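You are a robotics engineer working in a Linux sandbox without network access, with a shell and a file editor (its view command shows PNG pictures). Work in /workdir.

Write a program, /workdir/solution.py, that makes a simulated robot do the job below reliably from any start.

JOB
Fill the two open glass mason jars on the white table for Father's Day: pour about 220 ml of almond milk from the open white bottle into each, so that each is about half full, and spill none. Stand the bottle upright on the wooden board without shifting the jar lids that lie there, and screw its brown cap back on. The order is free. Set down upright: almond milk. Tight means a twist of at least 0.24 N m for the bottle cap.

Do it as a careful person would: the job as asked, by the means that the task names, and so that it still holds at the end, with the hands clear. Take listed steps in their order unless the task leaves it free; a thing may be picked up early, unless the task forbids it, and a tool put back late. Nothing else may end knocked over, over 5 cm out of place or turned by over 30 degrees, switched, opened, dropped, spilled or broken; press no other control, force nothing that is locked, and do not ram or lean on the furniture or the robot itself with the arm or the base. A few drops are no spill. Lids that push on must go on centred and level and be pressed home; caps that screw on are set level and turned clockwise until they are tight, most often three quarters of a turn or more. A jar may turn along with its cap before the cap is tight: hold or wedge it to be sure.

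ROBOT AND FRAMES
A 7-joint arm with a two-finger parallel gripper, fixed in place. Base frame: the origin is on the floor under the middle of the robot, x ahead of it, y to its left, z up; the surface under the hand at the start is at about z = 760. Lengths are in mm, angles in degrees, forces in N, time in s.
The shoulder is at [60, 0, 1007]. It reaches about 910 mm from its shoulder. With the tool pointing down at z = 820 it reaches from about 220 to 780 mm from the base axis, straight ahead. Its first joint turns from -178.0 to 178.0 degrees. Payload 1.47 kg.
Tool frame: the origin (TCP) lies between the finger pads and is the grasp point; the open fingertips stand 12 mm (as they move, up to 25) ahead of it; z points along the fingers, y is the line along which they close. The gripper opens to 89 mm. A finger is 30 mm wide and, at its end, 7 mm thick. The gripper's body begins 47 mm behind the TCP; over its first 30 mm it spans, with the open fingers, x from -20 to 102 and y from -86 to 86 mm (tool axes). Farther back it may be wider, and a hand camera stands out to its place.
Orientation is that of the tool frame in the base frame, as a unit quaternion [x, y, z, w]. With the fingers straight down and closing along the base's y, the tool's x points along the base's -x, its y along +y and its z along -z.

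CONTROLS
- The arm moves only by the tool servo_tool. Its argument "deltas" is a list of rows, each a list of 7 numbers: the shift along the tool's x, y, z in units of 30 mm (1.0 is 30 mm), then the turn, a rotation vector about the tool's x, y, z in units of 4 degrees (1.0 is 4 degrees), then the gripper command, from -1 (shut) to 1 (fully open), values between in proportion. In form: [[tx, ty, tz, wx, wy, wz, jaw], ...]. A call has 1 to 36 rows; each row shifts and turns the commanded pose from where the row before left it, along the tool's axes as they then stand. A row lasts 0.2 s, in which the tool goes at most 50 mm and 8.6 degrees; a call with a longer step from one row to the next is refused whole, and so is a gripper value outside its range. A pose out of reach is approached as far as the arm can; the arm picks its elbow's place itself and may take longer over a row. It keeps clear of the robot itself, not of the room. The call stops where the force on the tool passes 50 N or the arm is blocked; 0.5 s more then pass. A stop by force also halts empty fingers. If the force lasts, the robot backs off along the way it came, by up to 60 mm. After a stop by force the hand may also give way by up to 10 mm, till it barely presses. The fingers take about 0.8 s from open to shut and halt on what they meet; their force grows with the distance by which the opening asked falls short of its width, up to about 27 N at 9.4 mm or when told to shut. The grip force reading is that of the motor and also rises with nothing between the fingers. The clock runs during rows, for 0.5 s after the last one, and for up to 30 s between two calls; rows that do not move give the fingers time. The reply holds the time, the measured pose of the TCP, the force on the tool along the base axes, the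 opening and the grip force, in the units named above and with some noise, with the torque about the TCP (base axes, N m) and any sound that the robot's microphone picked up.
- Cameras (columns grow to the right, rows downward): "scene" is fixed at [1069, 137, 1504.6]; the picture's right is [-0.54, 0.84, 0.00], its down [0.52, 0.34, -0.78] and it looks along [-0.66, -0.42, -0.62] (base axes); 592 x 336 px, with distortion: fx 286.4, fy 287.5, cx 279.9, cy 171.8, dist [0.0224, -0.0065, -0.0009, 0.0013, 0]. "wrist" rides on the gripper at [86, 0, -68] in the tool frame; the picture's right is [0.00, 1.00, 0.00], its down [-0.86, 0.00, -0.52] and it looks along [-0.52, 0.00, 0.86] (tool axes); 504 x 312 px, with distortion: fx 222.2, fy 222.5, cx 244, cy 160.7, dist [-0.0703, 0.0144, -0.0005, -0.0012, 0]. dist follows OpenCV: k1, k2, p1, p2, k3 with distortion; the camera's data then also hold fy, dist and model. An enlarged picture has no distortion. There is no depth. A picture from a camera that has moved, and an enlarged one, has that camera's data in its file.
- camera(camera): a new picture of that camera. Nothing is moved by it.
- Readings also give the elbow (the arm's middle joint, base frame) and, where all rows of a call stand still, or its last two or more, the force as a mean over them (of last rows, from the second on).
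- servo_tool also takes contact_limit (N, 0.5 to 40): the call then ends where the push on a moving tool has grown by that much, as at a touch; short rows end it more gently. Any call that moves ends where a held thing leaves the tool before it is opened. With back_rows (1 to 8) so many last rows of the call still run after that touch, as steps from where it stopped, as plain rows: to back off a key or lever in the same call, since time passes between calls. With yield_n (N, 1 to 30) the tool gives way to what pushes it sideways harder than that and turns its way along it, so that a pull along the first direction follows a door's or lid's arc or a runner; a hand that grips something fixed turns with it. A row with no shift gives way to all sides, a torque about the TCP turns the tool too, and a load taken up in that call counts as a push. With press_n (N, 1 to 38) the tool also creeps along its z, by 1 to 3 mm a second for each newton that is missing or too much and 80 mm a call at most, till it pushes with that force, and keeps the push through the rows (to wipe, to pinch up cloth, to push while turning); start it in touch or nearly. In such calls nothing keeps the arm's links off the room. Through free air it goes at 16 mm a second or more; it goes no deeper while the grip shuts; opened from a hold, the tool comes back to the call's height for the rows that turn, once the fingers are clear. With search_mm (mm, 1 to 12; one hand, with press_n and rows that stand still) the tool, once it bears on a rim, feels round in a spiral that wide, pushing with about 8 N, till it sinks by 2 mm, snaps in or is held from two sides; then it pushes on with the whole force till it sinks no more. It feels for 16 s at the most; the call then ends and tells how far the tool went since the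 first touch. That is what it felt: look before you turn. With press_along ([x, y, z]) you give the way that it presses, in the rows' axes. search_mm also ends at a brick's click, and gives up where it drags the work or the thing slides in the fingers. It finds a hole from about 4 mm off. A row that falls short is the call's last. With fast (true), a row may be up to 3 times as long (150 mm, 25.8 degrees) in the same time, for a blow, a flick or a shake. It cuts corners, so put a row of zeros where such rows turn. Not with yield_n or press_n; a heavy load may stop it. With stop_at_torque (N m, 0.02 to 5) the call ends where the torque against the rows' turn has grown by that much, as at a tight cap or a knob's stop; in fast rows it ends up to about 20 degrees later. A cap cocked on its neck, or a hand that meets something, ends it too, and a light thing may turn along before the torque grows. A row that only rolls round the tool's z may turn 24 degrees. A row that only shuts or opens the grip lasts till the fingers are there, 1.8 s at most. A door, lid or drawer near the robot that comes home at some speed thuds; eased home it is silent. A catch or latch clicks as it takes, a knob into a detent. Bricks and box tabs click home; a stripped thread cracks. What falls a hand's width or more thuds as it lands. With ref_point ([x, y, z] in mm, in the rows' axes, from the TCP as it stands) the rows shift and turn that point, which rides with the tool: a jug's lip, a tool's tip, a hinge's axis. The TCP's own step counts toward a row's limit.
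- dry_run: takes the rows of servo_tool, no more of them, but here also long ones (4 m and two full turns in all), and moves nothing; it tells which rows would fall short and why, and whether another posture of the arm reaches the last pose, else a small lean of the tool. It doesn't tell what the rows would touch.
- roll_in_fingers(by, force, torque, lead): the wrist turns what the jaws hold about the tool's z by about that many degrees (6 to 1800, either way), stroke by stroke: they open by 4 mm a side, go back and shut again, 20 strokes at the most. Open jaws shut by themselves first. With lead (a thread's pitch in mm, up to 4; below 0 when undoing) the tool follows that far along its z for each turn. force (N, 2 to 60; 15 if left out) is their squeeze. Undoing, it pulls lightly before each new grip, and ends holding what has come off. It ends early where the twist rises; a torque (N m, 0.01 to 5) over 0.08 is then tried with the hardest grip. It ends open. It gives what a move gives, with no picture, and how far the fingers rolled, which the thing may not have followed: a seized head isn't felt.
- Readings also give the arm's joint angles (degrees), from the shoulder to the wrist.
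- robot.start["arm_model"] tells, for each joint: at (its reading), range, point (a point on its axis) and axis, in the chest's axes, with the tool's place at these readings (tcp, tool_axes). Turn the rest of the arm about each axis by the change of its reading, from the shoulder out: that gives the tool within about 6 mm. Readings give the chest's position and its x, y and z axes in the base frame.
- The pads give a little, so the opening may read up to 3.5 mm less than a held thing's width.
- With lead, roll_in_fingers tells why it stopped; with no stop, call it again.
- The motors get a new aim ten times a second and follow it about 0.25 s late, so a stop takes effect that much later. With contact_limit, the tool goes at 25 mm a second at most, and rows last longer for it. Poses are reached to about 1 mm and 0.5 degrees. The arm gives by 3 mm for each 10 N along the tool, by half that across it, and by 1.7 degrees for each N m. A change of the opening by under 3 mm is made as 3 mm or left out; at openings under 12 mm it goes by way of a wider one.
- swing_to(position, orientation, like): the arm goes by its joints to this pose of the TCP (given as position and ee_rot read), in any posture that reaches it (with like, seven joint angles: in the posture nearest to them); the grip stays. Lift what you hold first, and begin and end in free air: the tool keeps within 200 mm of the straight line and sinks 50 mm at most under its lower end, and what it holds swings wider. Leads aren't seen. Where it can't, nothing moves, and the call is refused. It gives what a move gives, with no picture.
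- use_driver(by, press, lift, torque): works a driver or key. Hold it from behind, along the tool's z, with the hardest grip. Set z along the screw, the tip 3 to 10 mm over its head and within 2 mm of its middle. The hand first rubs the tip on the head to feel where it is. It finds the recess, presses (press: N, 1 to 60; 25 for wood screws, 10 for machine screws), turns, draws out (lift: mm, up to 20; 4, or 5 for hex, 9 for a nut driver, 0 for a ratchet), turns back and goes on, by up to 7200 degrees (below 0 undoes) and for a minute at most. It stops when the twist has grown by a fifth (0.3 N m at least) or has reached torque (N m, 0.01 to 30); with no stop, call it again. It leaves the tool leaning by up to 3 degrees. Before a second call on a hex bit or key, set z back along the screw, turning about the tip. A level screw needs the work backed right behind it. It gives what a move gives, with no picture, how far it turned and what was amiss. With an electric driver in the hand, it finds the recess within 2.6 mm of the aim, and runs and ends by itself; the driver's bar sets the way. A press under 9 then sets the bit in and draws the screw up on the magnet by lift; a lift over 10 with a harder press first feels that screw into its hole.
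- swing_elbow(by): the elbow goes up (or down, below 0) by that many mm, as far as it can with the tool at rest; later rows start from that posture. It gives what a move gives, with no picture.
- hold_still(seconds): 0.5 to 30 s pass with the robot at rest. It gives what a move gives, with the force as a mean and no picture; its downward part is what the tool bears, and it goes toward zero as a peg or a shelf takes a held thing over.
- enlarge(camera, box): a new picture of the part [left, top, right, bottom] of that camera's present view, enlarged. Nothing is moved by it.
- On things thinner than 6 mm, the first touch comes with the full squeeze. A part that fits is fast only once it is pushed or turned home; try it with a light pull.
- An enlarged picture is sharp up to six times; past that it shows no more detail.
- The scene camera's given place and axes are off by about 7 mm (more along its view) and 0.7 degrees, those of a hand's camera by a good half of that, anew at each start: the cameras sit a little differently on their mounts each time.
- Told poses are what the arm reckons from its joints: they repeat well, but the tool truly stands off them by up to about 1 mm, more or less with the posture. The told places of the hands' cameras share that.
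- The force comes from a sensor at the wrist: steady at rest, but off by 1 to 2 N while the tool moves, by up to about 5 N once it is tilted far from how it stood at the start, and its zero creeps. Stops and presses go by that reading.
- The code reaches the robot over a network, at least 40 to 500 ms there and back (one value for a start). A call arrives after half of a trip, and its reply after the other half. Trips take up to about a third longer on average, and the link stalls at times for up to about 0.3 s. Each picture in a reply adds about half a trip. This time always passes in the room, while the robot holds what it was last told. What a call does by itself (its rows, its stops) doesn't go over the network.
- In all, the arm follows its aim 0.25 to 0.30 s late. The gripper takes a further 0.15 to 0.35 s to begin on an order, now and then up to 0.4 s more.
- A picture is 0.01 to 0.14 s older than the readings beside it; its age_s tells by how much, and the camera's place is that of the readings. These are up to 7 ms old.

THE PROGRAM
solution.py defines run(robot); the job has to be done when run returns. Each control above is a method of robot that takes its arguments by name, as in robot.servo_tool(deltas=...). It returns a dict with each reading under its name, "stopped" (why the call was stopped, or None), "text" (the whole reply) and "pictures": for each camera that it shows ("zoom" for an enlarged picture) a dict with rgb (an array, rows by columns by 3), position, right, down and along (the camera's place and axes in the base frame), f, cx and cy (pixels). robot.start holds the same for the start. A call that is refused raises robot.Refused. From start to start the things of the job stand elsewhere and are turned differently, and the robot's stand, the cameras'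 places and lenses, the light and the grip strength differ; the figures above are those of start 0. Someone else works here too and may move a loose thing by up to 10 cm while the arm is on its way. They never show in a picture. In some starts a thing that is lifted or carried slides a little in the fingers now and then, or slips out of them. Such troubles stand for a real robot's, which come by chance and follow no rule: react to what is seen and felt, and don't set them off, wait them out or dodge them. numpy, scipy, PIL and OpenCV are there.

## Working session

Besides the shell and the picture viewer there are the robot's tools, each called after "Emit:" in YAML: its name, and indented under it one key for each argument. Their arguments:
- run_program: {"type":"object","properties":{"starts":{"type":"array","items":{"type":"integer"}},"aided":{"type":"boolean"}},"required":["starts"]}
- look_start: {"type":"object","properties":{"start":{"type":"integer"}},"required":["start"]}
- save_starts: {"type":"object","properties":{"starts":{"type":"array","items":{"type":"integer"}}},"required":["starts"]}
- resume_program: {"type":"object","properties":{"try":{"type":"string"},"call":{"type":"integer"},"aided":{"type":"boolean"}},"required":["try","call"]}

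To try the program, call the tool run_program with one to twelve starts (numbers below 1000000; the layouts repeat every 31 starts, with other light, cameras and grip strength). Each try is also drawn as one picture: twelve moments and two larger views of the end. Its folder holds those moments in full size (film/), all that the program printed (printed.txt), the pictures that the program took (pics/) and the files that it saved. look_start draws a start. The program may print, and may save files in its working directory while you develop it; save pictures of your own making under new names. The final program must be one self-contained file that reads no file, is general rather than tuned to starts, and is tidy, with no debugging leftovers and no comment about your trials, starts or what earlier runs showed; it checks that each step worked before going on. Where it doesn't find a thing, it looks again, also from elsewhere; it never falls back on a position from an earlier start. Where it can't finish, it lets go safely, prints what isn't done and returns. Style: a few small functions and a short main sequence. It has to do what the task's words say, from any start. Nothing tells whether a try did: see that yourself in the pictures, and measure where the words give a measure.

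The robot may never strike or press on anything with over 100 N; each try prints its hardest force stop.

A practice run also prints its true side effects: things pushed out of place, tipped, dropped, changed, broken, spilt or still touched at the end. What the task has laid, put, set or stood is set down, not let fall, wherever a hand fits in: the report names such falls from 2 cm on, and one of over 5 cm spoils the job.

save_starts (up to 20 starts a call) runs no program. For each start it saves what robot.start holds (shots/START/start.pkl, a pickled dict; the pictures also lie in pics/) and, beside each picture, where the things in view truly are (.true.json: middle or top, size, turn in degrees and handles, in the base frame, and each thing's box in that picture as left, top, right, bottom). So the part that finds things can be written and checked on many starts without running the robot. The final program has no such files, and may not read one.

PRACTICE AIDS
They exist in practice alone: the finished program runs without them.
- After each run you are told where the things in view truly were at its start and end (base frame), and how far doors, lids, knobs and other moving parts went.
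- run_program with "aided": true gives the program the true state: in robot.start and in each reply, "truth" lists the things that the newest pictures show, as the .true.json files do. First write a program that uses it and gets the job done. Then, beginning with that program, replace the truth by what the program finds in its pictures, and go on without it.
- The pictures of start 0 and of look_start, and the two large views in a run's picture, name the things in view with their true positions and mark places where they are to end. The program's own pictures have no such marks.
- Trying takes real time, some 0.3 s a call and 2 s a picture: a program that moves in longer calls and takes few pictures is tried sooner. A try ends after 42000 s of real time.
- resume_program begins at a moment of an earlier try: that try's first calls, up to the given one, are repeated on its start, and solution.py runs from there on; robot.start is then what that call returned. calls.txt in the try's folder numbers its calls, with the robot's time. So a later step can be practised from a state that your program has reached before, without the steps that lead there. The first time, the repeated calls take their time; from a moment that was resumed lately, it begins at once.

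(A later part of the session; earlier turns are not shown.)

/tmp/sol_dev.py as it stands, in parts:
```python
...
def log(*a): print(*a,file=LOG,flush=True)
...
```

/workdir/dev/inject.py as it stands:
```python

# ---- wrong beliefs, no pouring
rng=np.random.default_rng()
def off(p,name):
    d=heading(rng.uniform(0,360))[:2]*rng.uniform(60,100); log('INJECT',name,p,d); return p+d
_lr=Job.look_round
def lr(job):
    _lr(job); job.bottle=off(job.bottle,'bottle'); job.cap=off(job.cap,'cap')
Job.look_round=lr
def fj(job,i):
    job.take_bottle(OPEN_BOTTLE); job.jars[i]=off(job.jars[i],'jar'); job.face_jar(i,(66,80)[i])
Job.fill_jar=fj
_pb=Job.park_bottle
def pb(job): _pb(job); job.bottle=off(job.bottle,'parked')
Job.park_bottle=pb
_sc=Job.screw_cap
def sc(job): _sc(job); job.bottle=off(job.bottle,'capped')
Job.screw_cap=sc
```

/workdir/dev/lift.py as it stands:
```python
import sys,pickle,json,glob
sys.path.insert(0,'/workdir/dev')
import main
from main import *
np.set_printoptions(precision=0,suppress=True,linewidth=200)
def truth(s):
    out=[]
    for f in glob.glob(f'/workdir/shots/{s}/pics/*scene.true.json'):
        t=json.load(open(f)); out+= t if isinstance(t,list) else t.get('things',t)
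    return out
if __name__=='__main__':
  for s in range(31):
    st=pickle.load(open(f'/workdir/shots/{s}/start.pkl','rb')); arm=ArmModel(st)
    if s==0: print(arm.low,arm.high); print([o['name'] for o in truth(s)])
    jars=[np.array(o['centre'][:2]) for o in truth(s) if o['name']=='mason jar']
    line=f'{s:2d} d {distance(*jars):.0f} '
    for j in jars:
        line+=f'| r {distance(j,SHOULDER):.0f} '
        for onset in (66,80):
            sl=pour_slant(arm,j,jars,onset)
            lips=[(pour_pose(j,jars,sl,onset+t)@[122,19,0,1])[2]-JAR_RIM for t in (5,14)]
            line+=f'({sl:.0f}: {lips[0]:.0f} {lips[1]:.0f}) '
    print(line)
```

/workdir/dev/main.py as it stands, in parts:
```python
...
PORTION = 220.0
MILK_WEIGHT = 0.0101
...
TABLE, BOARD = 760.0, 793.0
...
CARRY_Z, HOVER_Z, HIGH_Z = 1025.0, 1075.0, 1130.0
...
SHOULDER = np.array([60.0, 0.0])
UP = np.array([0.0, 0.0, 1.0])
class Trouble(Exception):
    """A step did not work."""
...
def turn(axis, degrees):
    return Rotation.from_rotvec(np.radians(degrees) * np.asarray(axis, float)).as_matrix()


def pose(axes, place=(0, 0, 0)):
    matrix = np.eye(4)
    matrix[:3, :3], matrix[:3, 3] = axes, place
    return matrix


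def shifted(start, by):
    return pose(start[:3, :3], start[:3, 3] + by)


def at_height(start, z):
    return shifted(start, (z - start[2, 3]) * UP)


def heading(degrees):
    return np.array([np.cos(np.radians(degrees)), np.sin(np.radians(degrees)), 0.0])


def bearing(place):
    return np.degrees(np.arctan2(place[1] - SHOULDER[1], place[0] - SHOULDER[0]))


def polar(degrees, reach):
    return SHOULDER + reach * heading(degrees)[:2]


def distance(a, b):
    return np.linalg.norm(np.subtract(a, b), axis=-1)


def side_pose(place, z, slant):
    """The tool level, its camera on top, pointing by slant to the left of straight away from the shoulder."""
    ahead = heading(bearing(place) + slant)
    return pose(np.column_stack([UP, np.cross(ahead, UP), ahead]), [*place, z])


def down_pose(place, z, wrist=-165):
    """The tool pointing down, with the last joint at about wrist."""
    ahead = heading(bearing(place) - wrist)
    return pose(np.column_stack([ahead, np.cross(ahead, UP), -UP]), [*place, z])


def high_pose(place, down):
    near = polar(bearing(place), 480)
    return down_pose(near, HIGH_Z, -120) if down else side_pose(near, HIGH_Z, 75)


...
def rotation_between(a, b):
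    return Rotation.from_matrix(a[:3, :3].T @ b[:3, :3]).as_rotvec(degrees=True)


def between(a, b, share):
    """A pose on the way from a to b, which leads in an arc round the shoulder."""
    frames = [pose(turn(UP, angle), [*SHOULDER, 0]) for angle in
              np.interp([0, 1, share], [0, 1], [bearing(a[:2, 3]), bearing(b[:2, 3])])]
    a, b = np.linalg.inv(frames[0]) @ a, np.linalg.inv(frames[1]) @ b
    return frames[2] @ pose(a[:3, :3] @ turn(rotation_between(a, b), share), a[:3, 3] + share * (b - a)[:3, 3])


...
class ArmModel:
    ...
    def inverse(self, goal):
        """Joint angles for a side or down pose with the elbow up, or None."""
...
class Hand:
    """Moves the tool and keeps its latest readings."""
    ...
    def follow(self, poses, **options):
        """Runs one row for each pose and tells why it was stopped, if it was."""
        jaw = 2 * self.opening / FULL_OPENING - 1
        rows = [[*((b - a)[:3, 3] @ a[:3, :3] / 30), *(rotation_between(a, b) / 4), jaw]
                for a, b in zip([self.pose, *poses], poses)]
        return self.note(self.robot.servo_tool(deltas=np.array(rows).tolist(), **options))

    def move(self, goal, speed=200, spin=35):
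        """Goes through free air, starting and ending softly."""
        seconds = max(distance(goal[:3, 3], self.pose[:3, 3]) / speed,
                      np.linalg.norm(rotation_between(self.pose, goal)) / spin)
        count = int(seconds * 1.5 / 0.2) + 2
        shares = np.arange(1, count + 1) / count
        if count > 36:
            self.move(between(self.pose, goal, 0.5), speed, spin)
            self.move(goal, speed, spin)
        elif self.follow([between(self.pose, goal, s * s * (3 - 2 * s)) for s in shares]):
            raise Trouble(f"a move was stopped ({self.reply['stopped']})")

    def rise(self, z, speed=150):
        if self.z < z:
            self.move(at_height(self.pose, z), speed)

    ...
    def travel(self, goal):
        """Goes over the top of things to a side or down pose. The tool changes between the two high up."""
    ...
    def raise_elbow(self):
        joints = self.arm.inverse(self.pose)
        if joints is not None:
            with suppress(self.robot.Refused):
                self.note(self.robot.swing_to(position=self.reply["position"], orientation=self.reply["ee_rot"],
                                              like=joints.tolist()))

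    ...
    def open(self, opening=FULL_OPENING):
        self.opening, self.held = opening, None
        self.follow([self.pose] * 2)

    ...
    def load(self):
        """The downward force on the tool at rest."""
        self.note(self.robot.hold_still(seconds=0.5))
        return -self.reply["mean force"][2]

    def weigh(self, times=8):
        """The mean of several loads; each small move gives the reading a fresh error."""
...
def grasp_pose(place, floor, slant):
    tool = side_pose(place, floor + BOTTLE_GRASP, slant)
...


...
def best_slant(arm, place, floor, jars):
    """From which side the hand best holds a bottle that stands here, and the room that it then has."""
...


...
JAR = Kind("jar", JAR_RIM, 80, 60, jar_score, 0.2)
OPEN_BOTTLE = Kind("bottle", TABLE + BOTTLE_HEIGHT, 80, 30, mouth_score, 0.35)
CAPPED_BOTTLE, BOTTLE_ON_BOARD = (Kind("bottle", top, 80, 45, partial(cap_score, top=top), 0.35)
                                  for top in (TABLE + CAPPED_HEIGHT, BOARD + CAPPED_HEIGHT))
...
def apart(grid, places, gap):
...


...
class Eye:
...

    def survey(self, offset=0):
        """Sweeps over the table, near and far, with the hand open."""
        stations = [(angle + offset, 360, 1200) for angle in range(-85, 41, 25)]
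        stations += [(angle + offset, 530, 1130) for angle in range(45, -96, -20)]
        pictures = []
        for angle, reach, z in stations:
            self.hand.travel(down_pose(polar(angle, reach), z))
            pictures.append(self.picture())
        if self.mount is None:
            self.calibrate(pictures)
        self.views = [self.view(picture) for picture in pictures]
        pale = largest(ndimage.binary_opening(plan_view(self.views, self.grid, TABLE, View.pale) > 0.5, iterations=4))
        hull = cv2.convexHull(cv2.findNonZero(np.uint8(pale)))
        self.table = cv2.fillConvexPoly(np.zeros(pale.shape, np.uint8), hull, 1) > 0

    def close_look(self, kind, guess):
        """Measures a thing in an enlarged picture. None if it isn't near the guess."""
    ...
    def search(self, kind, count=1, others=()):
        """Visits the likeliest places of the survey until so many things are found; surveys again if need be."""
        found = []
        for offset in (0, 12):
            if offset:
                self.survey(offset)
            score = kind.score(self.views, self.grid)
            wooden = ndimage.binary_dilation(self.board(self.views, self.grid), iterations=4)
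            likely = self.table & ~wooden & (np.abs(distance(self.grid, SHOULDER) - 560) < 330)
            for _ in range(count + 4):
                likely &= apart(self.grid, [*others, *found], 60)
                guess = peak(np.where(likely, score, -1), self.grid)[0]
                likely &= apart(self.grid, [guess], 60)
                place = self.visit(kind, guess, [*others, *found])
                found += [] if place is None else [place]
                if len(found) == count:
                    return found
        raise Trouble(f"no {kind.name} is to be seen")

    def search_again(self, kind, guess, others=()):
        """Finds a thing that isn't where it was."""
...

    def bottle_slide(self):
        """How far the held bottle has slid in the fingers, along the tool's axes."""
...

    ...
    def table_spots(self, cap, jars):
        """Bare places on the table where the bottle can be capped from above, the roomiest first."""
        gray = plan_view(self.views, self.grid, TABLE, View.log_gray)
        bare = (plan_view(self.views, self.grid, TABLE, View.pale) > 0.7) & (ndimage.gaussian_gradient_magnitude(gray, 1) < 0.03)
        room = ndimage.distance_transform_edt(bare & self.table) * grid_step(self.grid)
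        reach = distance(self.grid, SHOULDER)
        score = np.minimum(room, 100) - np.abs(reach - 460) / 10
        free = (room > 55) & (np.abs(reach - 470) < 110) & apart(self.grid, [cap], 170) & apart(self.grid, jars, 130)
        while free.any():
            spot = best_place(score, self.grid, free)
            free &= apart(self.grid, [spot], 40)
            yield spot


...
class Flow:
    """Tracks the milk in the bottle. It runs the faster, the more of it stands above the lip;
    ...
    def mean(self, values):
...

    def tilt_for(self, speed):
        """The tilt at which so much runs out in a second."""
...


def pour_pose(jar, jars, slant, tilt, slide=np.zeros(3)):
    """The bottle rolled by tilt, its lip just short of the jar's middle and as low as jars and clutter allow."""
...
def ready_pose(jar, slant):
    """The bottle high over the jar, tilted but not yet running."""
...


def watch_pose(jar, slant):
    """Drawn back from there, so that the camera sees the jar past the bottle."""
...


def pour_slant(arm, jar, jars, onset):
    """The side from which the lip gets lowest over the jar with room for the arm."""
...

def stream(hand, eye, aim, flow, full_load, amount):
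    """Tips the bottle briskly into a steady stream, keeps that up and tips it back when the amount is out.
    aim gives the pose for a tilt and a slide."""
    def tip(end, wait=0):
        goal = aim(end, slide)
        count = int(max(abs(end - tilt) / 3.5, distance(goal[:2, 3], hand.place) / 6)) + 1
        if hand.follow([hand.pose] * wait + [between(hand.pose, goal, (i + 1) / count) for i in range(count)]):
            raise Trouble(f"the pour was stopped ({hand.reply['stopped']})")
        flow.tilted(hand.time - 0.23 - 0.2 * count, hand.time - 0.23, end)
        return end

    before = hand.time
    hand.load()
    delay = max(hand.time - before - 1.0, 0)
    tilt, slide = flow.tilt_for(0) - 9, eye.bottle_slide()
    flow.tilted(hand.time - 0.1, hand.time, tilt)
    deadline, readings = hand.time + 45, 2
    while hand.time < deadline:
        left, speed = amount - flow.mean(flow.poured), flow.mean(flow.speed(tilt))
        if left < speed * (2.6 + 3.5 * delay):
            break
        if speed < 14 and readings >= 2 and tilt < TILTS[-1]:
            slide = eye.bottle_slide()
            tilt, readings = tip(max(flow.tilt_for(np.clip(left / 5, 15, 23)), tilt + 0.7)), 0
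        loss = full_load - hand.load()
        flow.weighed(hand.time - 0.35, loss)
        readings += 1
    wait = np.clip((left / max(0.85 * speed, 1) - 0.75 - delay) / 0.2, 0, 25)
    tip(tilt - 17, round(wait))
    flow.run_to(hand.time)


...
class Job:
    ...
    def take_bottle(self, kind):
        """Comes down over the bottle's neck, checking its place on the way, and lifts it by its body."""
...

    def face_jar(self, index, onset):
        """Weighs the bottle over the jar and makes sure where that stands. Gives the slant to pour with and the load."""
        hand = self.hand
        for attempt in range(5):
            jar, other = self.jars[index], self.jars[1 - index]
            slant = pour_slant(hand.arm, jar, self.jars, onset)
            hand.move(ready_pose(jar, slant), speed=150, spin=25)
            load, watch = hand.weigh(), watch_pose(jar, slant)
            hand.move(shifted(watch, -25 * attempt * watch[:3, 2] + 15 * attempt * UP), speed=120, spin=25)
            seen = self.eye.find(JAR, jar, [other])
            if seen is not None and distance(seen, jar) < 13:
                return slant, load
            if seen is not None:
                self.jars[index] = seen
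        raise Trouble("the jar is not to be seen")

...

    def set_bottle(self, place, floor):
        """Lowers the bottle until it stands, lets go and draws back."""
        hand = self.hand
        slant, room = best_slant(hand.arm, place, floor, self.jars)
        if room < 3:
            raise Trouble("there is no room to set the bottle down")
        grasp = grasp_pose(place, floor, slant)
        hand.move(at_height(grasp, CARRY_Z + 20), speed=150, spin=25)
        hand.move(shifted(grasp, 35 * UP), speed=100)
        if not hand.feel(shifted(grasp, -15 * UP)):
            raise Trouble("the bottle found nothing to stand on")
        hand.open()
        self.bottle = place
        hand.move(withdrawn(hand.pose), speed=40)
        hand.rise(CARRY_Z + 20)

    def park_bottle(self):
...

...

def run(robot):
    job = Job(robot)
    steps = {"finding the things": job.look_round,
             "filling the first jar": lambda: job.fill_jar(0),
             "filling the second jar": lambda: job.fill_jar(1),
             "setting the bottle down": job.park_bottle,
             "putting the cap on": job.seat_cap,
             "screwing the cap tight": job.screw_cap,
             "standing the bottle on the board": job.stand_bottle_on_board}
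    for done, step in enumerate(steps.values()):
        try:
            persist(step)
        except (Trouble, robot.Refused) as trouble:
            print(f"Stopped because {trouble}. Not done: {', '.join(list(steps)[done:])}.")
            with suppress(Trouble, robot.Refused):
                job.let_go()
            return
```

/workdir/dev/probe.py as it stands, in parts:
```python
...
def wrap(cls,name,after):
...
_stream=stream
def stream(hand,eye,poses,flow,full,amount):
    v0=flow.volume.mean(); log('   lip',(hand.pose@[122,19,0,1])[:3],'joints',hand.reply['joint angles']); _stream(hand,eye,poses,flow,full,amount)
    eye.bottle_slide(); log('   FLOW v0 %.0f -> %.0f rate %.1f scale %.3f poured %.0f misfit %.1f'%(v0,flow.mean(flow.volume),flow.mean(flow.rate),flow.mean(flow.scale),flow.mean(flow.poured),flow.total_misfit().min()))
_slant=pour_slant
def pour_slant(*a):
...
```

View /workdir/runs/028_start18/film.png

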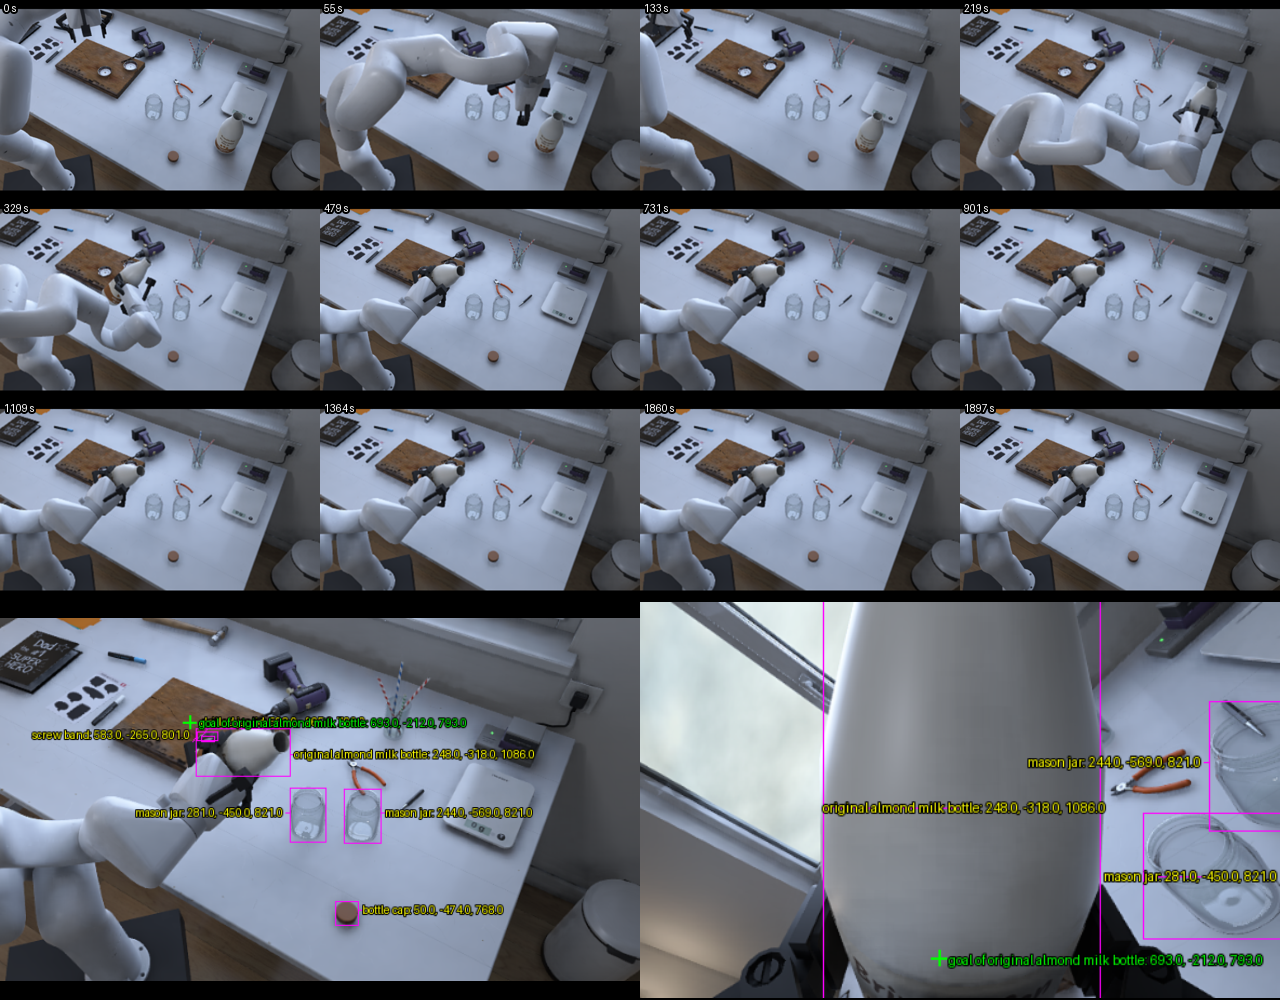

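```bash
cd /workdir && python3 - <<'E'
s=open('dev/main.py').read()
def rep(a,b):
    global s
    assert s.count(a)==1,(s.count(a),a); s=s.replace(a,b)
i=s.index('        seconds = max(distance(goal[:3, 3], self.pose[:3, 3]) / speed,'); j=s.index('    def rise(')
s=s[:i]+'''        start = self.pose
        rows = 1.5 * max(np.divide(offset(start, goal), (speed, spin))) / 0.2
        legs = int(rows / 34) + 1
        shares = np.linspace(0, 1, int(rows / legs) + 3)[1:]
        for leg in range(legs):
            if self.follow([between(start, goal, (leg + s * s * (3 - 2 * s)) / legs) for s in shares]):
                raise Trouble(f"a move was stopped ({self.reply['stopped']})")
            if max(offset(self.pose, between(start, goal, (leg + 1) / legs))) > 8:
                raise Trouble("a place is out of the arm's reach")

'''+s[j:]
rep('''def between(a, b, share):''','''def offset(a, b):
    """How far two poses lie apart, and by what angle."""
    return distance(a[:3, 3], b[:3, 3]), np.linalg.norm(rotation_between(a, b))


def between(a, b, share):''')
s=s.replace('def survey(self, offset=0)','def survey(self, shift=0)').replace('angle + offset','angle + shift').replace('''for offset in (0, 12):
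            if offset:
                self.survey(offset)''','''for shift in (0, 12):
            if shift:
                self.survey(shift)''')
open('dev/main.py','w').write(s)
import sys; sys.path.insert(0,'dev')
from lift import truth
L=[[o['centre'][:2] for o in truth(k) if o['name']=='mason jar'] for k in range(31)]
open('solution.py','w').write(s+f'''
L={L}
'''+'''
def run(robot):
    np.set_printoptions(precision=0,suppress=True,linewidth=200)
    h=Hand(robot); F=open('log.txt','w')
    def mv(name,g,**k):
        try: h.move(g,**k)
        except Trouble as t: print(name,t,np.array(offset(h.pose,g)),h.reply['joint angles'],h.reply['text'][:200].replace('\\n',' / ')); return
        print(name,np.array(offset(h.pose,g)),np.array(h.reply['joint angles']),np.array(h.reply['elbow']),file=F,flush=True)
    for k,l in enumerate(L):
        R=turn(UP,35-bearing(l[0]))[:2,:2]; jars=sorted([SHOULDER+R@(np.array(j)-SHOULDER) for j in l],key=partial(distance,SHOULDER))
        h.travel(high_pose(polar(35,480),False)); h.raise_elbow(); h.move(side_pose(polar(10,600),CARRY_Z,70))
        for jar,onset in zip(jars,(66,80)):
            sl=pour_slant(h.arm,jar,jars,onset); n=f'{k} {sl} '
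            mv(n+'ready',ready_pose(jar,sl)); mv(n+'watch',watch_pose(jar,sl)); mv(n+'ready',ready_pose(jar,sl))
            mv(n+'a',at_height(pour_pose(jar,jars,sl,onset-9),CARRY_Z))
            for t in (-9,8,16,-1): mv(n+str(t),pour_pose(jar,jars,sl,onset+t))
            mv(n+'up',at_height(h.pose,CARRY_Z)); mv(n+'ready',ready_pose(jar,sl))
        spot=polar(70,460); mv(f'{k} park',at_height(grasp_pose(spot,TABLE,best_slant(h.arm,spot,TABLE,jars)[0]),CARRY_Z+20))
    jar=polar(35,600); w=watch_pose(jar,20); mv('r',ready_pose(jar,20)); mv('far',shifted(w,-100*w[:3,2]+60*UP)); print(h.reply['text'],list(h.reply)); mv('park',at_height(grasp_pose(spot,TABLE,100),CARRY_Z+20)); print(h.reply['text'])
''')
E
```

```text
(no output)
```

Emit:
run_program:
  starts: [9]
  aided: true

```text
start 9: the program ran to its end; ended at 1564 s after 781 calls; force stops 0; side effects: none; picture: runs/029_start9/film.png
truly, at the start (base frame, mm): original almond milk bottle middle [57.0, -666.0, 871.0], turned -127.0 degrees; mason jar middle [306.0, -394.0, 821.0], turned -172.0 degrees; mason jar middle [496.0, -468.0, 821.0], turned 150.0 degrees; backing board top [728.0, -177.0, 793.0], turned -135.0 degrees; bottle cap middle [85.0, -438.0, 768.0], turned -135.0 degrees; clippers handle middle [433.0, -575.0, 765.0], turned to 20.0 degrees (shut 0.0, open 20.0)
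truly, at the end (base frame, mm): original almond milk bottle middle [57.0, -666.0, 871.0], turned -127.0 degrees; mason jar middle [306.0, -394.0, 821.0], turned -172.0 degrees; mason jar middle [496.0, -468.0, 821.0], turned 150.0 degrees; backing board top [728.0, -177.0, 793.0], turned -135.0 degrees
truly, parts that move: clippers handle turns from 0 (shut) to 20 (open) degrees: 20 at the start, 20 to 20 on the way, 20 at the end
time_s: 1557.3
position: [328.2, 220.4, 1084.8]
ee_rot: [0.707, 0.031, 0.429, -0.561]
force: [-0.2, 0.2, 0.2]
moment: [0.0, 0.03, -0.06]
gripper_width: 88.8
grip_force: 0.1
joint angles: [31.1, -69.7, 2.1, 176.8, 125.4, 29.0, -77.1]
elbow: [-160.9, -130.9, 1158.0]
joints allow a turn about the tool's z of: [340.0, -20.0]
chest position: [-0.1, 0.0, 1006.8]
chest axes: [[1.0, 0.0, 0.0], [0.0, 1.0, 0.0], [0.0, 0.0, 1.0]] ['stopped', 'text', 'time_s', 'position', 'ee_rot', 'force', 'moment', 'gripper_width', 'grip_force', 'joint angles', 'elbow', "joints allow a turn about the tool's z of", 'chest position', 'chest axes', 'truth', 'pictures']
time_s: 1563.5
position: [220.0, 432.3, 1044.4]
ee_rot: [-0.062, -0.704, -0.062, 0.704]
force: [0.0, 0.4, -0.7]
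moment: [0.03, 0.12, 0.06]
gripper_width: 88.8
grip_force: 0.0
joint angles: [50.4, 30.9, -12.8, 95.0, 67.9, 125.5, -135.0]
elbow: [193.0, 141.9, 1232.1]
joints allow a turn about the tool's z of: [310.0, -40.0]
chest position: [-0.1, 0.0, 1006.8]
chest axes: [[1.0, 0.0, 0.0], [0.0, 1.0, 0.0], [0.0, 0.0, 1.0]]
```

```bash
cd /workdir && python3 - <<'E'
import re,numpy as np
np.set_printoptions(precision=0,suppress=True,linewidth=200)
D={}
for l in open('runs/029_start9/log.txt'):
    a=[np.array(x.split(),float) for x in re.findall(r'\[([^\]]*)\]',l)]; k=tuple(l.split()[:2]); D.setdefault(k,[]).append(np.concatenate(a))
for k,v in D.items():
    v=np.array(v)
    if k[1]!='park' and (abs(int(k[1])-70)>20 or k[0] in '1 3'.split()): print(k,'err',v[:,:2].max(0),'min',v[:,3:9].min(0),'max',v[:,3:9].max(0),'elbow z',v[:,-1].min())
E
sed -n '335,350p' runs/028_start18/calls.txt; ls runs/028_start18/pics | tail -30 | tr '\n' ' '
```

```text
('1', '70') err [2. 0.] min [ -20.  -17.  139.   50.   94. -110.] max [ 12.   6. 160.  71. 119. -64.] elbow z 1282.0
('2', '95') err [2. 1.] min [ 31.  -3.  91.  62. 111. -84.] max [ 47.   4.  98.  70. 117. -46.] elbow z 1169.0
('3', '70') err [1. 0.] min [ -19.   -8.  140.   50.   95. -110.] max [ 11.   3. 160.  69. 118. -79.] elbow z 1284.0
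('3', '80') err [1. 1.] min [ 10.  -6. 110.  64. 100. -90.] max [ 29.   1. 129.  73. 118. -56.] elbow z 1238.0
('4', '125') err [1. 0.] min [ 22.  -7.  60.  40. 119. -91.] max [ 64.   7. 111.  63. 146. -51.] elbow z 1090.0
('9', '25') err [1. 0.] min [ -20.   18.  134.  141.   50. -112.] max [ 24.  29. 158. 154.  66. -80.] elbow z 1255.0
('12', '20') err [2. 1.] min [ -19.   15.  131.  153.   47. -119.] max [ 18.  24. 157. 164.  60. -82.] elbow z 1270.0
('18', '110') err [1. 0.] min [ 30.  -2.  68.  52. 116. -85.] max [ 59.   7. 100.  68. 132. -43.] elbow z 1111.0
('24', '45') err [1. 0.] min [ -0.   4. 128. 104.  65. -95.] max [ 27.  14. 141. 121.  79. -62.] elbow z 1244.0
('28', '105') err [1. 1.] min [ 25.  -4.  88.  52. 117. -88.] max [ 48.   4. 106.  65. 127. -50.] elbow z 1162.0
335 470.4 s hold_still
336 471.5 s servo_tool
337 472.8 s hold_still
338 476.4 s servo_tool
339 476.7 s camera
340 477.1 s enlarge
341 477.8 s camera
342 478.3 s camera
343 478.8 s enlarge
344 479.5 s camera
345 482.4 s servo_tool
346 483.8 s servo_tool
347 485.3 s servo_tool
348 486.8 s servo_tool
349 488.2 s servo_tool
350 489.6 s servo_tool
332_zoom.json 332_zoom.png 333_wrist.json 333_wrist.png 334_wrist.json 334_wrist.png 335_zoom.json 335_zoom.png 355_wrist.json 355_wrist.png 356_zoom.json 356_zoom.png 357_wrist.json 357_wrist.png 358_wrist.json 358_wrist.png 359_zoom.json 359_zoom.png 379_wrist.json 379_wrist.png 380_zoom.json 380_zoom.png 381_wrist.json 381_wrist.png 382_wrist.json 382_wrist.png 383_zoom.json 383_zoom.png 384_scene.json 384_scene.png Traceback (most recent call last):
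  File "<stdin>", line 8, in <module>
ValueError: invalid literal for int() with base 10: '[1.'
```

```bash
cd /workdir && grep -h -B2 '== face_jar' runs/025_*/log.txt runs/023_*/log.txt | grep -e peak | awk '{printf "%s ", $NF}'; echo; grep -h -B1 '== face_jar' runs/025_*/log.txt | grep look | python3 -c "
import sys,re,numpy as np
print([round(float(np.linalg.norm(np.subtract(*[np.array(x.split(),float) for x in re.findall(r'\[([^\]]*)\]',l)[:2]]))),1) for l in sys.stdin])"
cat > dev/room.py <<'E'
from lift import *
rng=np.random.default_rng(0); bad=0;n=0
for s in range(31):
    st=pickle.load(open(f'/workdir/shots/{s}/start.pkl','rb')); arm=ArmModel(st)
    jars=[np.array(o['centre'][:2]) for o in truth(s) if o['name']=='mason jar']; b=[np.array(o['centre'][:2]) for o in truth(s) if 'milk' in o['name']][0]
    r=[]
    while len(r)<8:
        p=b+heading(rng.uniform(0,360))[:2]*rng.uniform(30,100)
        if min(distance(jars,p))>100: r.append(best_slant(arm,p,TABLE,jars)[1])
    bad+=sum(np.array(r)<3); n+=8
    print(s,round(distance(b,SHOULDER)),np.array(best_slant(arm,b,TABLE,jars)),np.array(r))
print(bad,n)
E
cd dev; python3 room.py
```

```text
0.36 0.42 0.32 0.45 0.26 0.39 0.45 0.36 0.36 0.36 0.4 0.36 0.41 0.45 0.36 0.45 0.39 0.48 0.35 0.31 0.4 0.33 0.43 0.42 0.44 0.3 0.31 0.32 0.33 0.32 0.35 0.32 0.38 0.4 0.35 
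[9.5, 8.0, 6.5, 7.6, 7.9, 6.5, 5.9, 3.5, 4.4, 6.3, 7.1, 2.6, 2.3, 9.7, 0.8, 5.9, 6.7, 3.9, 3.1, 1.1, 7.7, 3.1, 5.7, 5.0, 7.5]
0 597 [75. 73.] [75. 74. 76. 74. 78. 76. 76. 74.]
1 486 [105.  55.] [73. 45. 70. 68. 56. 72. 70. 64.]
2 708 [52. 71.] [74. 70. 76. 75. 78. 72. 68. 68.]
3 496 [90. 68.] [71. 63. 56. 58. 64. 45. 63. 67.]
4 446 [105.  63.] [39. 49. 53. 71. 65. 44. 42. 64.]
5 524 [98. 43.] [64. 26. 43. 70. 65. 74. 55. 16.]
6 746 [45. 68.] [68. 65. 58. 69. 65. 75. 67. 73.]
7 609 [68. 76.] [60. 68. 75. 68. 73. 64. 49. 75.]
8 538 [82. 73.] [76. 63. 76. 65. 76. 73. 68. 75.]
9 666 [60. 74.] [76. 76. 74. 72. 76. 71. 76. 75.]
10 779 [38. 64.] [45. 33. 54. 56. 74. 55. 73. 60.]
11 721 [45. 73.] [76. 73. 71. 74. 71. 75. 70. 69.]
12 633 [68. 74.] [77. 77. 75. 76. 78. 76. 75. 76.]
13 687 [52. 76.] [74. 68. 74. 73. 68. 75. 67. 77.]
14 587 [75. 76.] [70. 72. 76. 77. 78. 77. 72. 76.]
15 625 [75. 60.] [78. 54. 72. 71. 69. 76. 74. 71.]
16 466 [98. 64.] [72. 67. 74. 70. 71. 51. 71. 74.]
17 699 [60. 65.] [78. 72. 73. 75. 73. 64. 33. 69.]
18 706 [52. 72.] [72. 71. 77. 68. 73. 69. 77. 71.]
19 724 [68. 29.] [21. 57. 50.  8. 52. 41. 58. 56.]
20 730 [45. 72.] [76. 72. 67. 65. 76. 54. 76. 64.]
21 677 [52. 73.] [74. 74. 74. 76. 76. 73. 70. 66.]
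22 740 [45. 70.] [67. 54. 56. 58. 73. 59. 58. 52.]
23 629 [68. 75.] [74. 78. 75. 62. 74. 45. 54. 77.]
24 778 [38. 64.] [60. 64. 61. 28. 56. 62. 55. 60.]
25 697 [52. 74.] [71. 74. 75. 70. 67. 76. 75. 73.]
26 637 [60. 74.] [75. 75. 73. 74. 74. 74. 75. 76.]
27 613 [68. 77.] [69. 76. 67. 73. 73. 71. 74. 73.]
28 743 [45. 69.] [70. 64. 75. 76. 69. 61. 68. 64.]
29 690 [52. 76.] [76. 71. 74. 72. 77. 52. 71. 75.]
30 750 [38. 67.] [76. 59. 64. 57. 77. 74. 68. 75.]
0 248
```

```bash
cd /workdir && cat > dev/scores.py <<'E'
import sys,re,glob,numpy as np
rows={}
for f in sum([glob.glob(f'/workdir/runs/{a}_start*/log.txt') for a in sys.argv[1:]],[]):
    L=open(f).read().split('\n'); stage='survey'
    for p,l in zip(L,L[1:]):
        if l.startswith('=='): stage='after '+l.split()[1]
        if l.startswith('   look') and 'peak' in p:
            g=np.array(re.findall(r'\[([^\]]*)\]',l)[0].split(),float)
            rows.setdefault((stage,*l.split()[1:3]),[]).append((float(p.split()[-1]),int(np.hypot(g[0]-60,g[1])),f.split('/')[-2].split('start')[1]+('N' if 'None' in l else '')))
for k,v in rows.items(): v.sort(); print(k,len(v),'median',v[len(v)//2][0],'lowest',' '.join('%.2f/r%d/s%s'%x for x in v[:6]))
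E
python3 dev/scores.py 021 023 025
```

```text
('survey', 'jar', '882.0') 42 median 0.56 lowest 0.41/r420/s1 0.42/r661/s24 0.43/r600/s7 0.45/r638/s24 0.46/r615/s0 0.46/r621/s10
('survey', 'cap', '777.0') 21 median 0.85 lowest 0.53/r360/s1 0.55/r441/s0 0.59/r465/s2 0.60/r405/s6 0.60/r505/s24 0.61/r435/s10
('survey', 'bottle', '982.0') 23 median 0.63 lowest 0.00/r361/s10N 0.15/r320/s10N 0.55/r771/s10 0.57/r767/s24 0.58/r464/s16 0.58/r603/s7
('after look_round', 'bottle', '982.0') 40 median 0.62 lowest 0.50/r722/s11 0.51/r484/s1 0.52/r464/s16 0.52/r608/s7 0.52/r632/s12 0.53/r778/s24
('after take_bottle', 'jar', '882.0') 25 median 0.37 lowest 0.26/r640/s12 0.30/r609/s0 0.31/r542/s7 0.32/r392/s1 0.32/r536/s12 0.32/r620/s10
('after set_bottle', 'cap', '777.0') 40 median 0.8 lowest 0.51/r440/s0 0.53/r361/s1 0.55/r435/s10 0.55/r507/s24 0.56/r405/s6 0.56/r440/s0
('after take_cap', 'bottle', '982.0') 40 median 0.55 lowest 0.46/r460/s11 0.46/r460/s16 0.48/r460/s6 0.49/r459/s7 0.49/r460/s4 0.50/r459/s2
('after run_cap_down', 'bottle', '986.0') 38 median 0.74 lowest 0.44/r461/s10 0.44/r463/s0 0.48/r459/s2 0.50/r460/s4 0.51/r461/s1 0.53/r460/s6
('after tighten_cap', 'bottle', '986.0') 63 median 0.52 lowest 0.01/r458/s1N 0.01/r459/s1N 0.02/r458/s1N 0.02/r458/s1N 0.03/r460/s4N 0.04/r458/s4N
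('after fill_jar', 'jar', '882.0') 16 median 0.39 lowest 0.31/r615/s0 0.33/r417/s1 0.35/r469/s5 0.35/r527/s4 0.35/r623/s10 0.36/r540/s14
('after set_bottle', 'bottle', '982.0') 2 median 0.74 lowest 0.73/r458/s12 0.74/r460/s12
```

```bash
cd /workdir && python3 dev/scores.py 025; sed -n 1,22p runs/023_start10/log.txt | cut -c1-120; sed -n 1,14p runs/028_start18/log.txt | cut -c1-120
```

```text
('survey', 'jar', '882.0') 24 median 0.56 lowest 0.43/r600/s7 0.49/r623/s22 0.50/r530/s16 0.50/r597/s22 0.51/r641/s12 0.53/r459/s9
('survey', 'cap', '777.0') 12 median 0.89 lowest 0.84/r435/s9 0.85/r329/s16 0.85/r411/s11 0.85/r510/s22 0.87/r407/s12 0.87/r474/s13
('survey', 'bottle', '982.0') 12 median 0.65 lowest 0.58/r464/s16 0.58/r603/s7 0.58/r747/s30 0.62/r681/s13 0.62/r737/s28 0.64/r735/s22
('after look_round', 'bottle', '982.0') 24 median 0.64 lowest 0.50/r722/s11 0.52/r464/s16 0.52/r608/s7 0.52/r632/s12 0.56/r631/s12 0.56/r717/s11
('after take_bottle', 'jar', '882.0') 14 median 0.36 lowest 0.26/r640/s12 0.31/r542/s7 0.32/r536/s12 0.33/r468/s8 0.36/r439/s16 0.36/r454/s11
('after set_bottle', 'bottle', '982.0') 2 median 0.74 lowest 0.73/r458/s12 0.74/r460/s12
('after set_bottle', 'cap', '777.0') 24 median 0.87 lowest 0.72/r509/s22 0.73/r328/s16 0.75/r407/s11 0.76/r435/s7 0.80/r437/s9 0.83/r325/s8
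('after take_cap', 'bottle', '982.0') 24 median 0.57 lowest 0.46/r460/s11 0.46/r460/s16 0.49/r459/s7 0.50/r460/s11 0.50/r460/s9 0.51/r459/s22
('after run_cap_down', 'bottle', '986.0') 24 median 0.78 lowest 0.62/r460/s11 0.69/r461/s9 0.71/r460/s11 0.73/r461/s12 0.74/r459/s16 0.74/r461/s9
('after tighten_cap', 'bottle', '986.0') 24 median 0.65 lowest 0.35/r458/s16 0.45/r458/s11 0.48/r471/s22 0.54/r458/s30 0.54/r459/s16 0.54/r464/s7
('after fill_jar', 'jar', '882.0') 11 median 0.4 lowest 0.35/r469/s5 0.36/r540/s14 0.36/r555/s28 0.39/r626/s30 0.40/r531/s16 0.40/r602/s7
mount [-1.6 -6.5  3.7] white [180. 189. 215.]
     peak 2.5 [ 483.2 -449.7] 0.27
     peak 0.5 [ 485.  -451.7] 0.56
   look jar 882.0 [ 483.2 -449.7] -> [ 485.  -451.7] from [ 451.1 -414.2 1088.7]
     peak 2.5 [ 340.7 -554.7] 0.2
     peak 0.5 [ 342.2 -556.2] 0.46
   look jar 882.0 [ 340.7 -554.7] -> [ 342.2 -556.2] from [ 316.4 -509.1 1090.5]
     peak 2.5 [  81.7 -435.2] 0.81
     peak 0.5 [  83.  -434.7] 0.61
   look cap 777.0 [  81.7 -435.2] -> [  83.  -434.7] from [  80.4 -395.2 1090.1]
     peak 2.5 [  89.2 -360.2] 0.42
     peak 0.5 [ 106.  -364.7] 0.0
   look bottle 982.0 [  89.2 -360.2] -> None from [  85.5 -320.4 1089.6]
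     peak 1.5 [  91.9 -319.1] 0.25
     peak 0.5 [  94.6 -318.1] 0.15
   look bottle 982.0 [  91.9 -319.1] -> None from [  85.5 -320.4 1089.6]
     peak 2.5 [  95.5 -770.2] 0.28
     peak 0.5 [  92.9 -769.7] 0.55
   look bottle 982.0 [  95.5 -770.2] -> [  92.9 -769.7] from [  87.2 -569.5 1088.8]
== look_round None 84.7 real 69 cpu 8 [  87.2 -569.5 1088.8] w 88.7 bottle [  92.9 -769.7] cap [  83.  -434.7] jars [ 48
   T tle 92 -778 871 y124 t0 | jar 345 -560 821 y152 t0 | jar 489 -455 821 y-167 t0 | cap 85 -438 768 y-135 t0
   weigh 107.6 3.693
mount [-2.9  0.3  1.9] white [175. 191. 218.]
     peak 2.5 [ 278.7 -448.7] 0.4
     peak 0.5 [ 277.8 -447.5] 0.64
   look jar 882.0 [ 278.7 -448.7] -> [ 277.8 -447.5] from [ 261.  -412.8 1090.7]
     peak 2.5 [ 240.5 -566.5] 0.31
     peak 0.5 [ 241.4 -565.5] 0.63
   look jar 882.0 [ 240.5 -566.5] -> [ 241.4 -565.5] from [ 228.9 -528.6 1089.1]
     peak 2.5 [  46.7 -472.4] 0.97
     peak 0.5 [  47.9 -471.8] 0.92
   look cap 777.0 [  46.7 -472.4] -> [  47.9 -471.8] from [  47.4 -431.8 1090.9]
     peak 2.5 [  45.9 -701.1] 0.58
     peak 0.5 [  46.  -701.1] 0.45
   look bottle 982.0 [  45.9 -701.1] -> [  46.  -701.1] from [  48.  -570.4 1089.3]
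== look_round None 79.9 real 81 cpu 12 [  48.  -570.4 1089.3] w 88.7 bottle [  46.  -701.1] cap [  47.9 -471.8] jars [ 2
```

```bash
cd /workdir/dev && python3 - <<'E'
from lift import *
for s in (0,5,17):
    st=pickle.load(open(f'/workdir/shots/{s}/start.pkl','rb')); arm=ArmModel(st); print(st['chest position'])
    for z in (785,860,1000,1075,1090,1130,1150,1200):
        print(z,[ (min(ok),max(ok)) for ok in [[r for r in range(150,800,10) if arm.inverse(down_pose(polar(0,r),z)) is not None]]],end='; ')
    print()
print([round(pickle.load(open(f'/workdir/shots/{s}/start.pkl','rb'))['chest position'][2]) for s in range(40)])
E
```

```text
[-0.0, 0.0, 1006.9]
785 [(210, 720)]; 860 [(170, 710)]; 1000 [(150, 670)]; 1075 [(150, 640)]; 1090 [(150, 630)]; 1130 [(150, 600)]; 1150 [(150, 590)]; 1200 [(150, 550)]; 
[-0.0, 0.0, 1007.0]
785 [(210, 720)]; 860 [(170, 710)]; 1000 [(150, 670)]; 1075 [(150, 640)]; 1090 [(150, 630)]; 1130 [(150, 600)]; 1150 [(150, 590)]; 1200 [(150, 550)]; 
[0.0, -0.1, 1006.9]
785 [(210, 720)]; 860 [(170, 710)]; 1000 [(150, 670)]; 1075 [(150, 640)]; 1090 [(150, 630)]; 1130 [(150, 600)]; 1150 [(150, 590)]; 1200 [(150, 550)]; 
[1007, 1007, 1007, 1007, 1007, 1007, 1007, 1007, 1007, 1007, 1007, 1007, 1007, 1007, 1007, 1007, 1007, 1007, 1007, 1007, 1007, 1007, 1007, 1007, 1007, 1007, 1007, 1007, 1007, 1007, 1007, 1007, 1007, 1007, 1007, 1007, 1007, 1007, 1007, 1007]
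```

```bash
cd /workdir && python3 - <<'E'
s=open('dev/main.py').read()
def rep(a,b):
    global s
    assert s.count(a)==1,(s.count(a),a); s=s.replace(a,b)
i=s.index('    def face_jar('); j=s.index('    def set_bottle(')
s=s[:i]+'''    def sees_jar(self, jar, slant):
        """Looks past the held bottle whether the jar still stands there."""
        self.hand.move(watch_pose(jar, slant), speed=120, spin=25)
        seen = self.eye.close_look(JAR, jar)
        return seen is not None and distance(seen, jar) < 13

    def pour(self, jar, slant, flow, full_load, amount):
        """Pours about this amount and tells how much it was."""
        hand, aim, brim = self.hand, partial(pour_pose, jar, self.jars, slant), flow.tilt_for(0) - 9
        hand.move(ready_pose(jar, slant), speed=120, spin=25)
        hand.move(at_height(aim(brim), CARRY_Z), spin=15)
        hand.move(aim(brim, self.eye.bottle_slide()), speed=80)
        stream(hand, self.eye, aim, brim, flow, full_load, amount)
        hand.rise(CARRY_Z, speed=80)
        hand.move(ready_pose(jar, slant), speed=120, spin=20)
        poured = (flow.mean(flow.poured) + (full_load - hand.weigh()) / MILK_WEIGHT) / 2
        self.volume = flow.mean(flow.volume) - poured
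        return poured

    def fill_jar(self, index):
        hand, sure = self.hand, False
        for _ in range(6):
            if hand.held and np.linalg.norm(self.eye.bottle_slide()) > 11:
                self.park_bottle()
            self.take_bottle(OPEN_BOTTLE)
            jar, flow = self.jars[index], Flow(self.volume, hand.time)
            slant = pour_slant(hand.arm, jar, self.jars, flow.tilt_for(0))
            hand.move(ready_pose(jar, slant), speed=150, spin=25)
            full_load = hand.weigh()
            if sure or self.sees_jar(jar, slant):
                self.missing[index] -= self.pour(jar, slant, flow, full_load, self.missing[index])
            else:
                self.park_bottle()
                self.jars[index] = self.eye.search_again(JAR, jar, [self.jars[1 - index], self.bottle])
                sure = distance(self.jars[index], jar) < 6
            if self.missing[index] < 18:
                print(f"Jar {index + 1} holds about {PORTION - self.missing[index]:.0f} ml.")
                return
        raise Trouble(f"the jar is {self.missing[index]:.0f} ml short")

'''+s[j:]
rep('def stream(hand, eye, aim, flow, full_load, amount):','def stream(hand, eye, aim, tilt, flow, full_load, amount):')
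rep('''    tilt, slide = flow.tilt_for(0) - 9, eye.bottle_slide()
''','''    slide = eye.bottle_slide()
''')
rep('(leg + 1) / legs))) > 8:','(leg + 1) / legs))) > 12:')
rep('mouth_score, 0.35)','mouth_score, 0.3)')
rep('partial(cap_score, top=top), 0.35)','partial(cap_score, top=top), 0.27)')
rep('''        reach = distance(self.grid, SHOULDER)
        score = np.minimum(room, 100) - np.abs(reach - 460) / 10
''','''        reach = distance(self.grid, SHOULDER)
        score = np.minimum(room, 100) - np.abs(reach - 460) / 10 + 20 * apart(self.grid, jars, 250)
''')
open('dev/main.py','w').write(s)
p=open('dev/probe.py').read()
p=p.replace('face_jar','sees_jar').replace('def stream(hand,eye,poses,flow,full,amount)','def stream(hand,eye,poses,tilt,flow,full,amount)').replace('_stream(hand,eye,poses,flow,full,amount)','_stream(hand,eye,poses,tilt,flow,full,amount)')
p=p.replace("_slant=pour_slant","wrap(Hand,'move',lambda h,out,g,*a,**k: log('   SHORT',h.time,np.array(offset(h.pose,g)),g[:3,3],h.reply['joint angles']) if max(offset(h.pose,g))>4 else 0)\n_slant=pour_slant")
open('dev/probe.py','w').write(p)
p=open('dev/inject.py').read()
i=p.index('def fj('); j=p.index('_pb=')
p=p[:i]+'''_fj=Job.fill_jar
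def fj(job,i):
    job.take_bottle(OPEN_BOTTLE)
    while True:
        p=off(job.jars[i],'jar')
        if distance(p,job.jars[1-i])>100: break
    job.jars[i]=p; _fj(job,i)
Job.fill_jar=fj
Job.pour=lambda *a: 220
'''+p[j:]
p=p.replace("job.bottle=off(job.bottle,'bottle'); ","")
i=p.index('_pb='); j=p.index('_sc=')
p=p[:i]+'''_st=Job.seat_cap
def st(job): job.bottle=off(job.bottle,'parked'); _st(job)
Job.seat_cap=st
'''+p[j:]
open('dev/inject.py','w').write(p)
E
cat dev/main.py dev/probe.py dev/inject.py > solution.py
```

```text
(no output)
```

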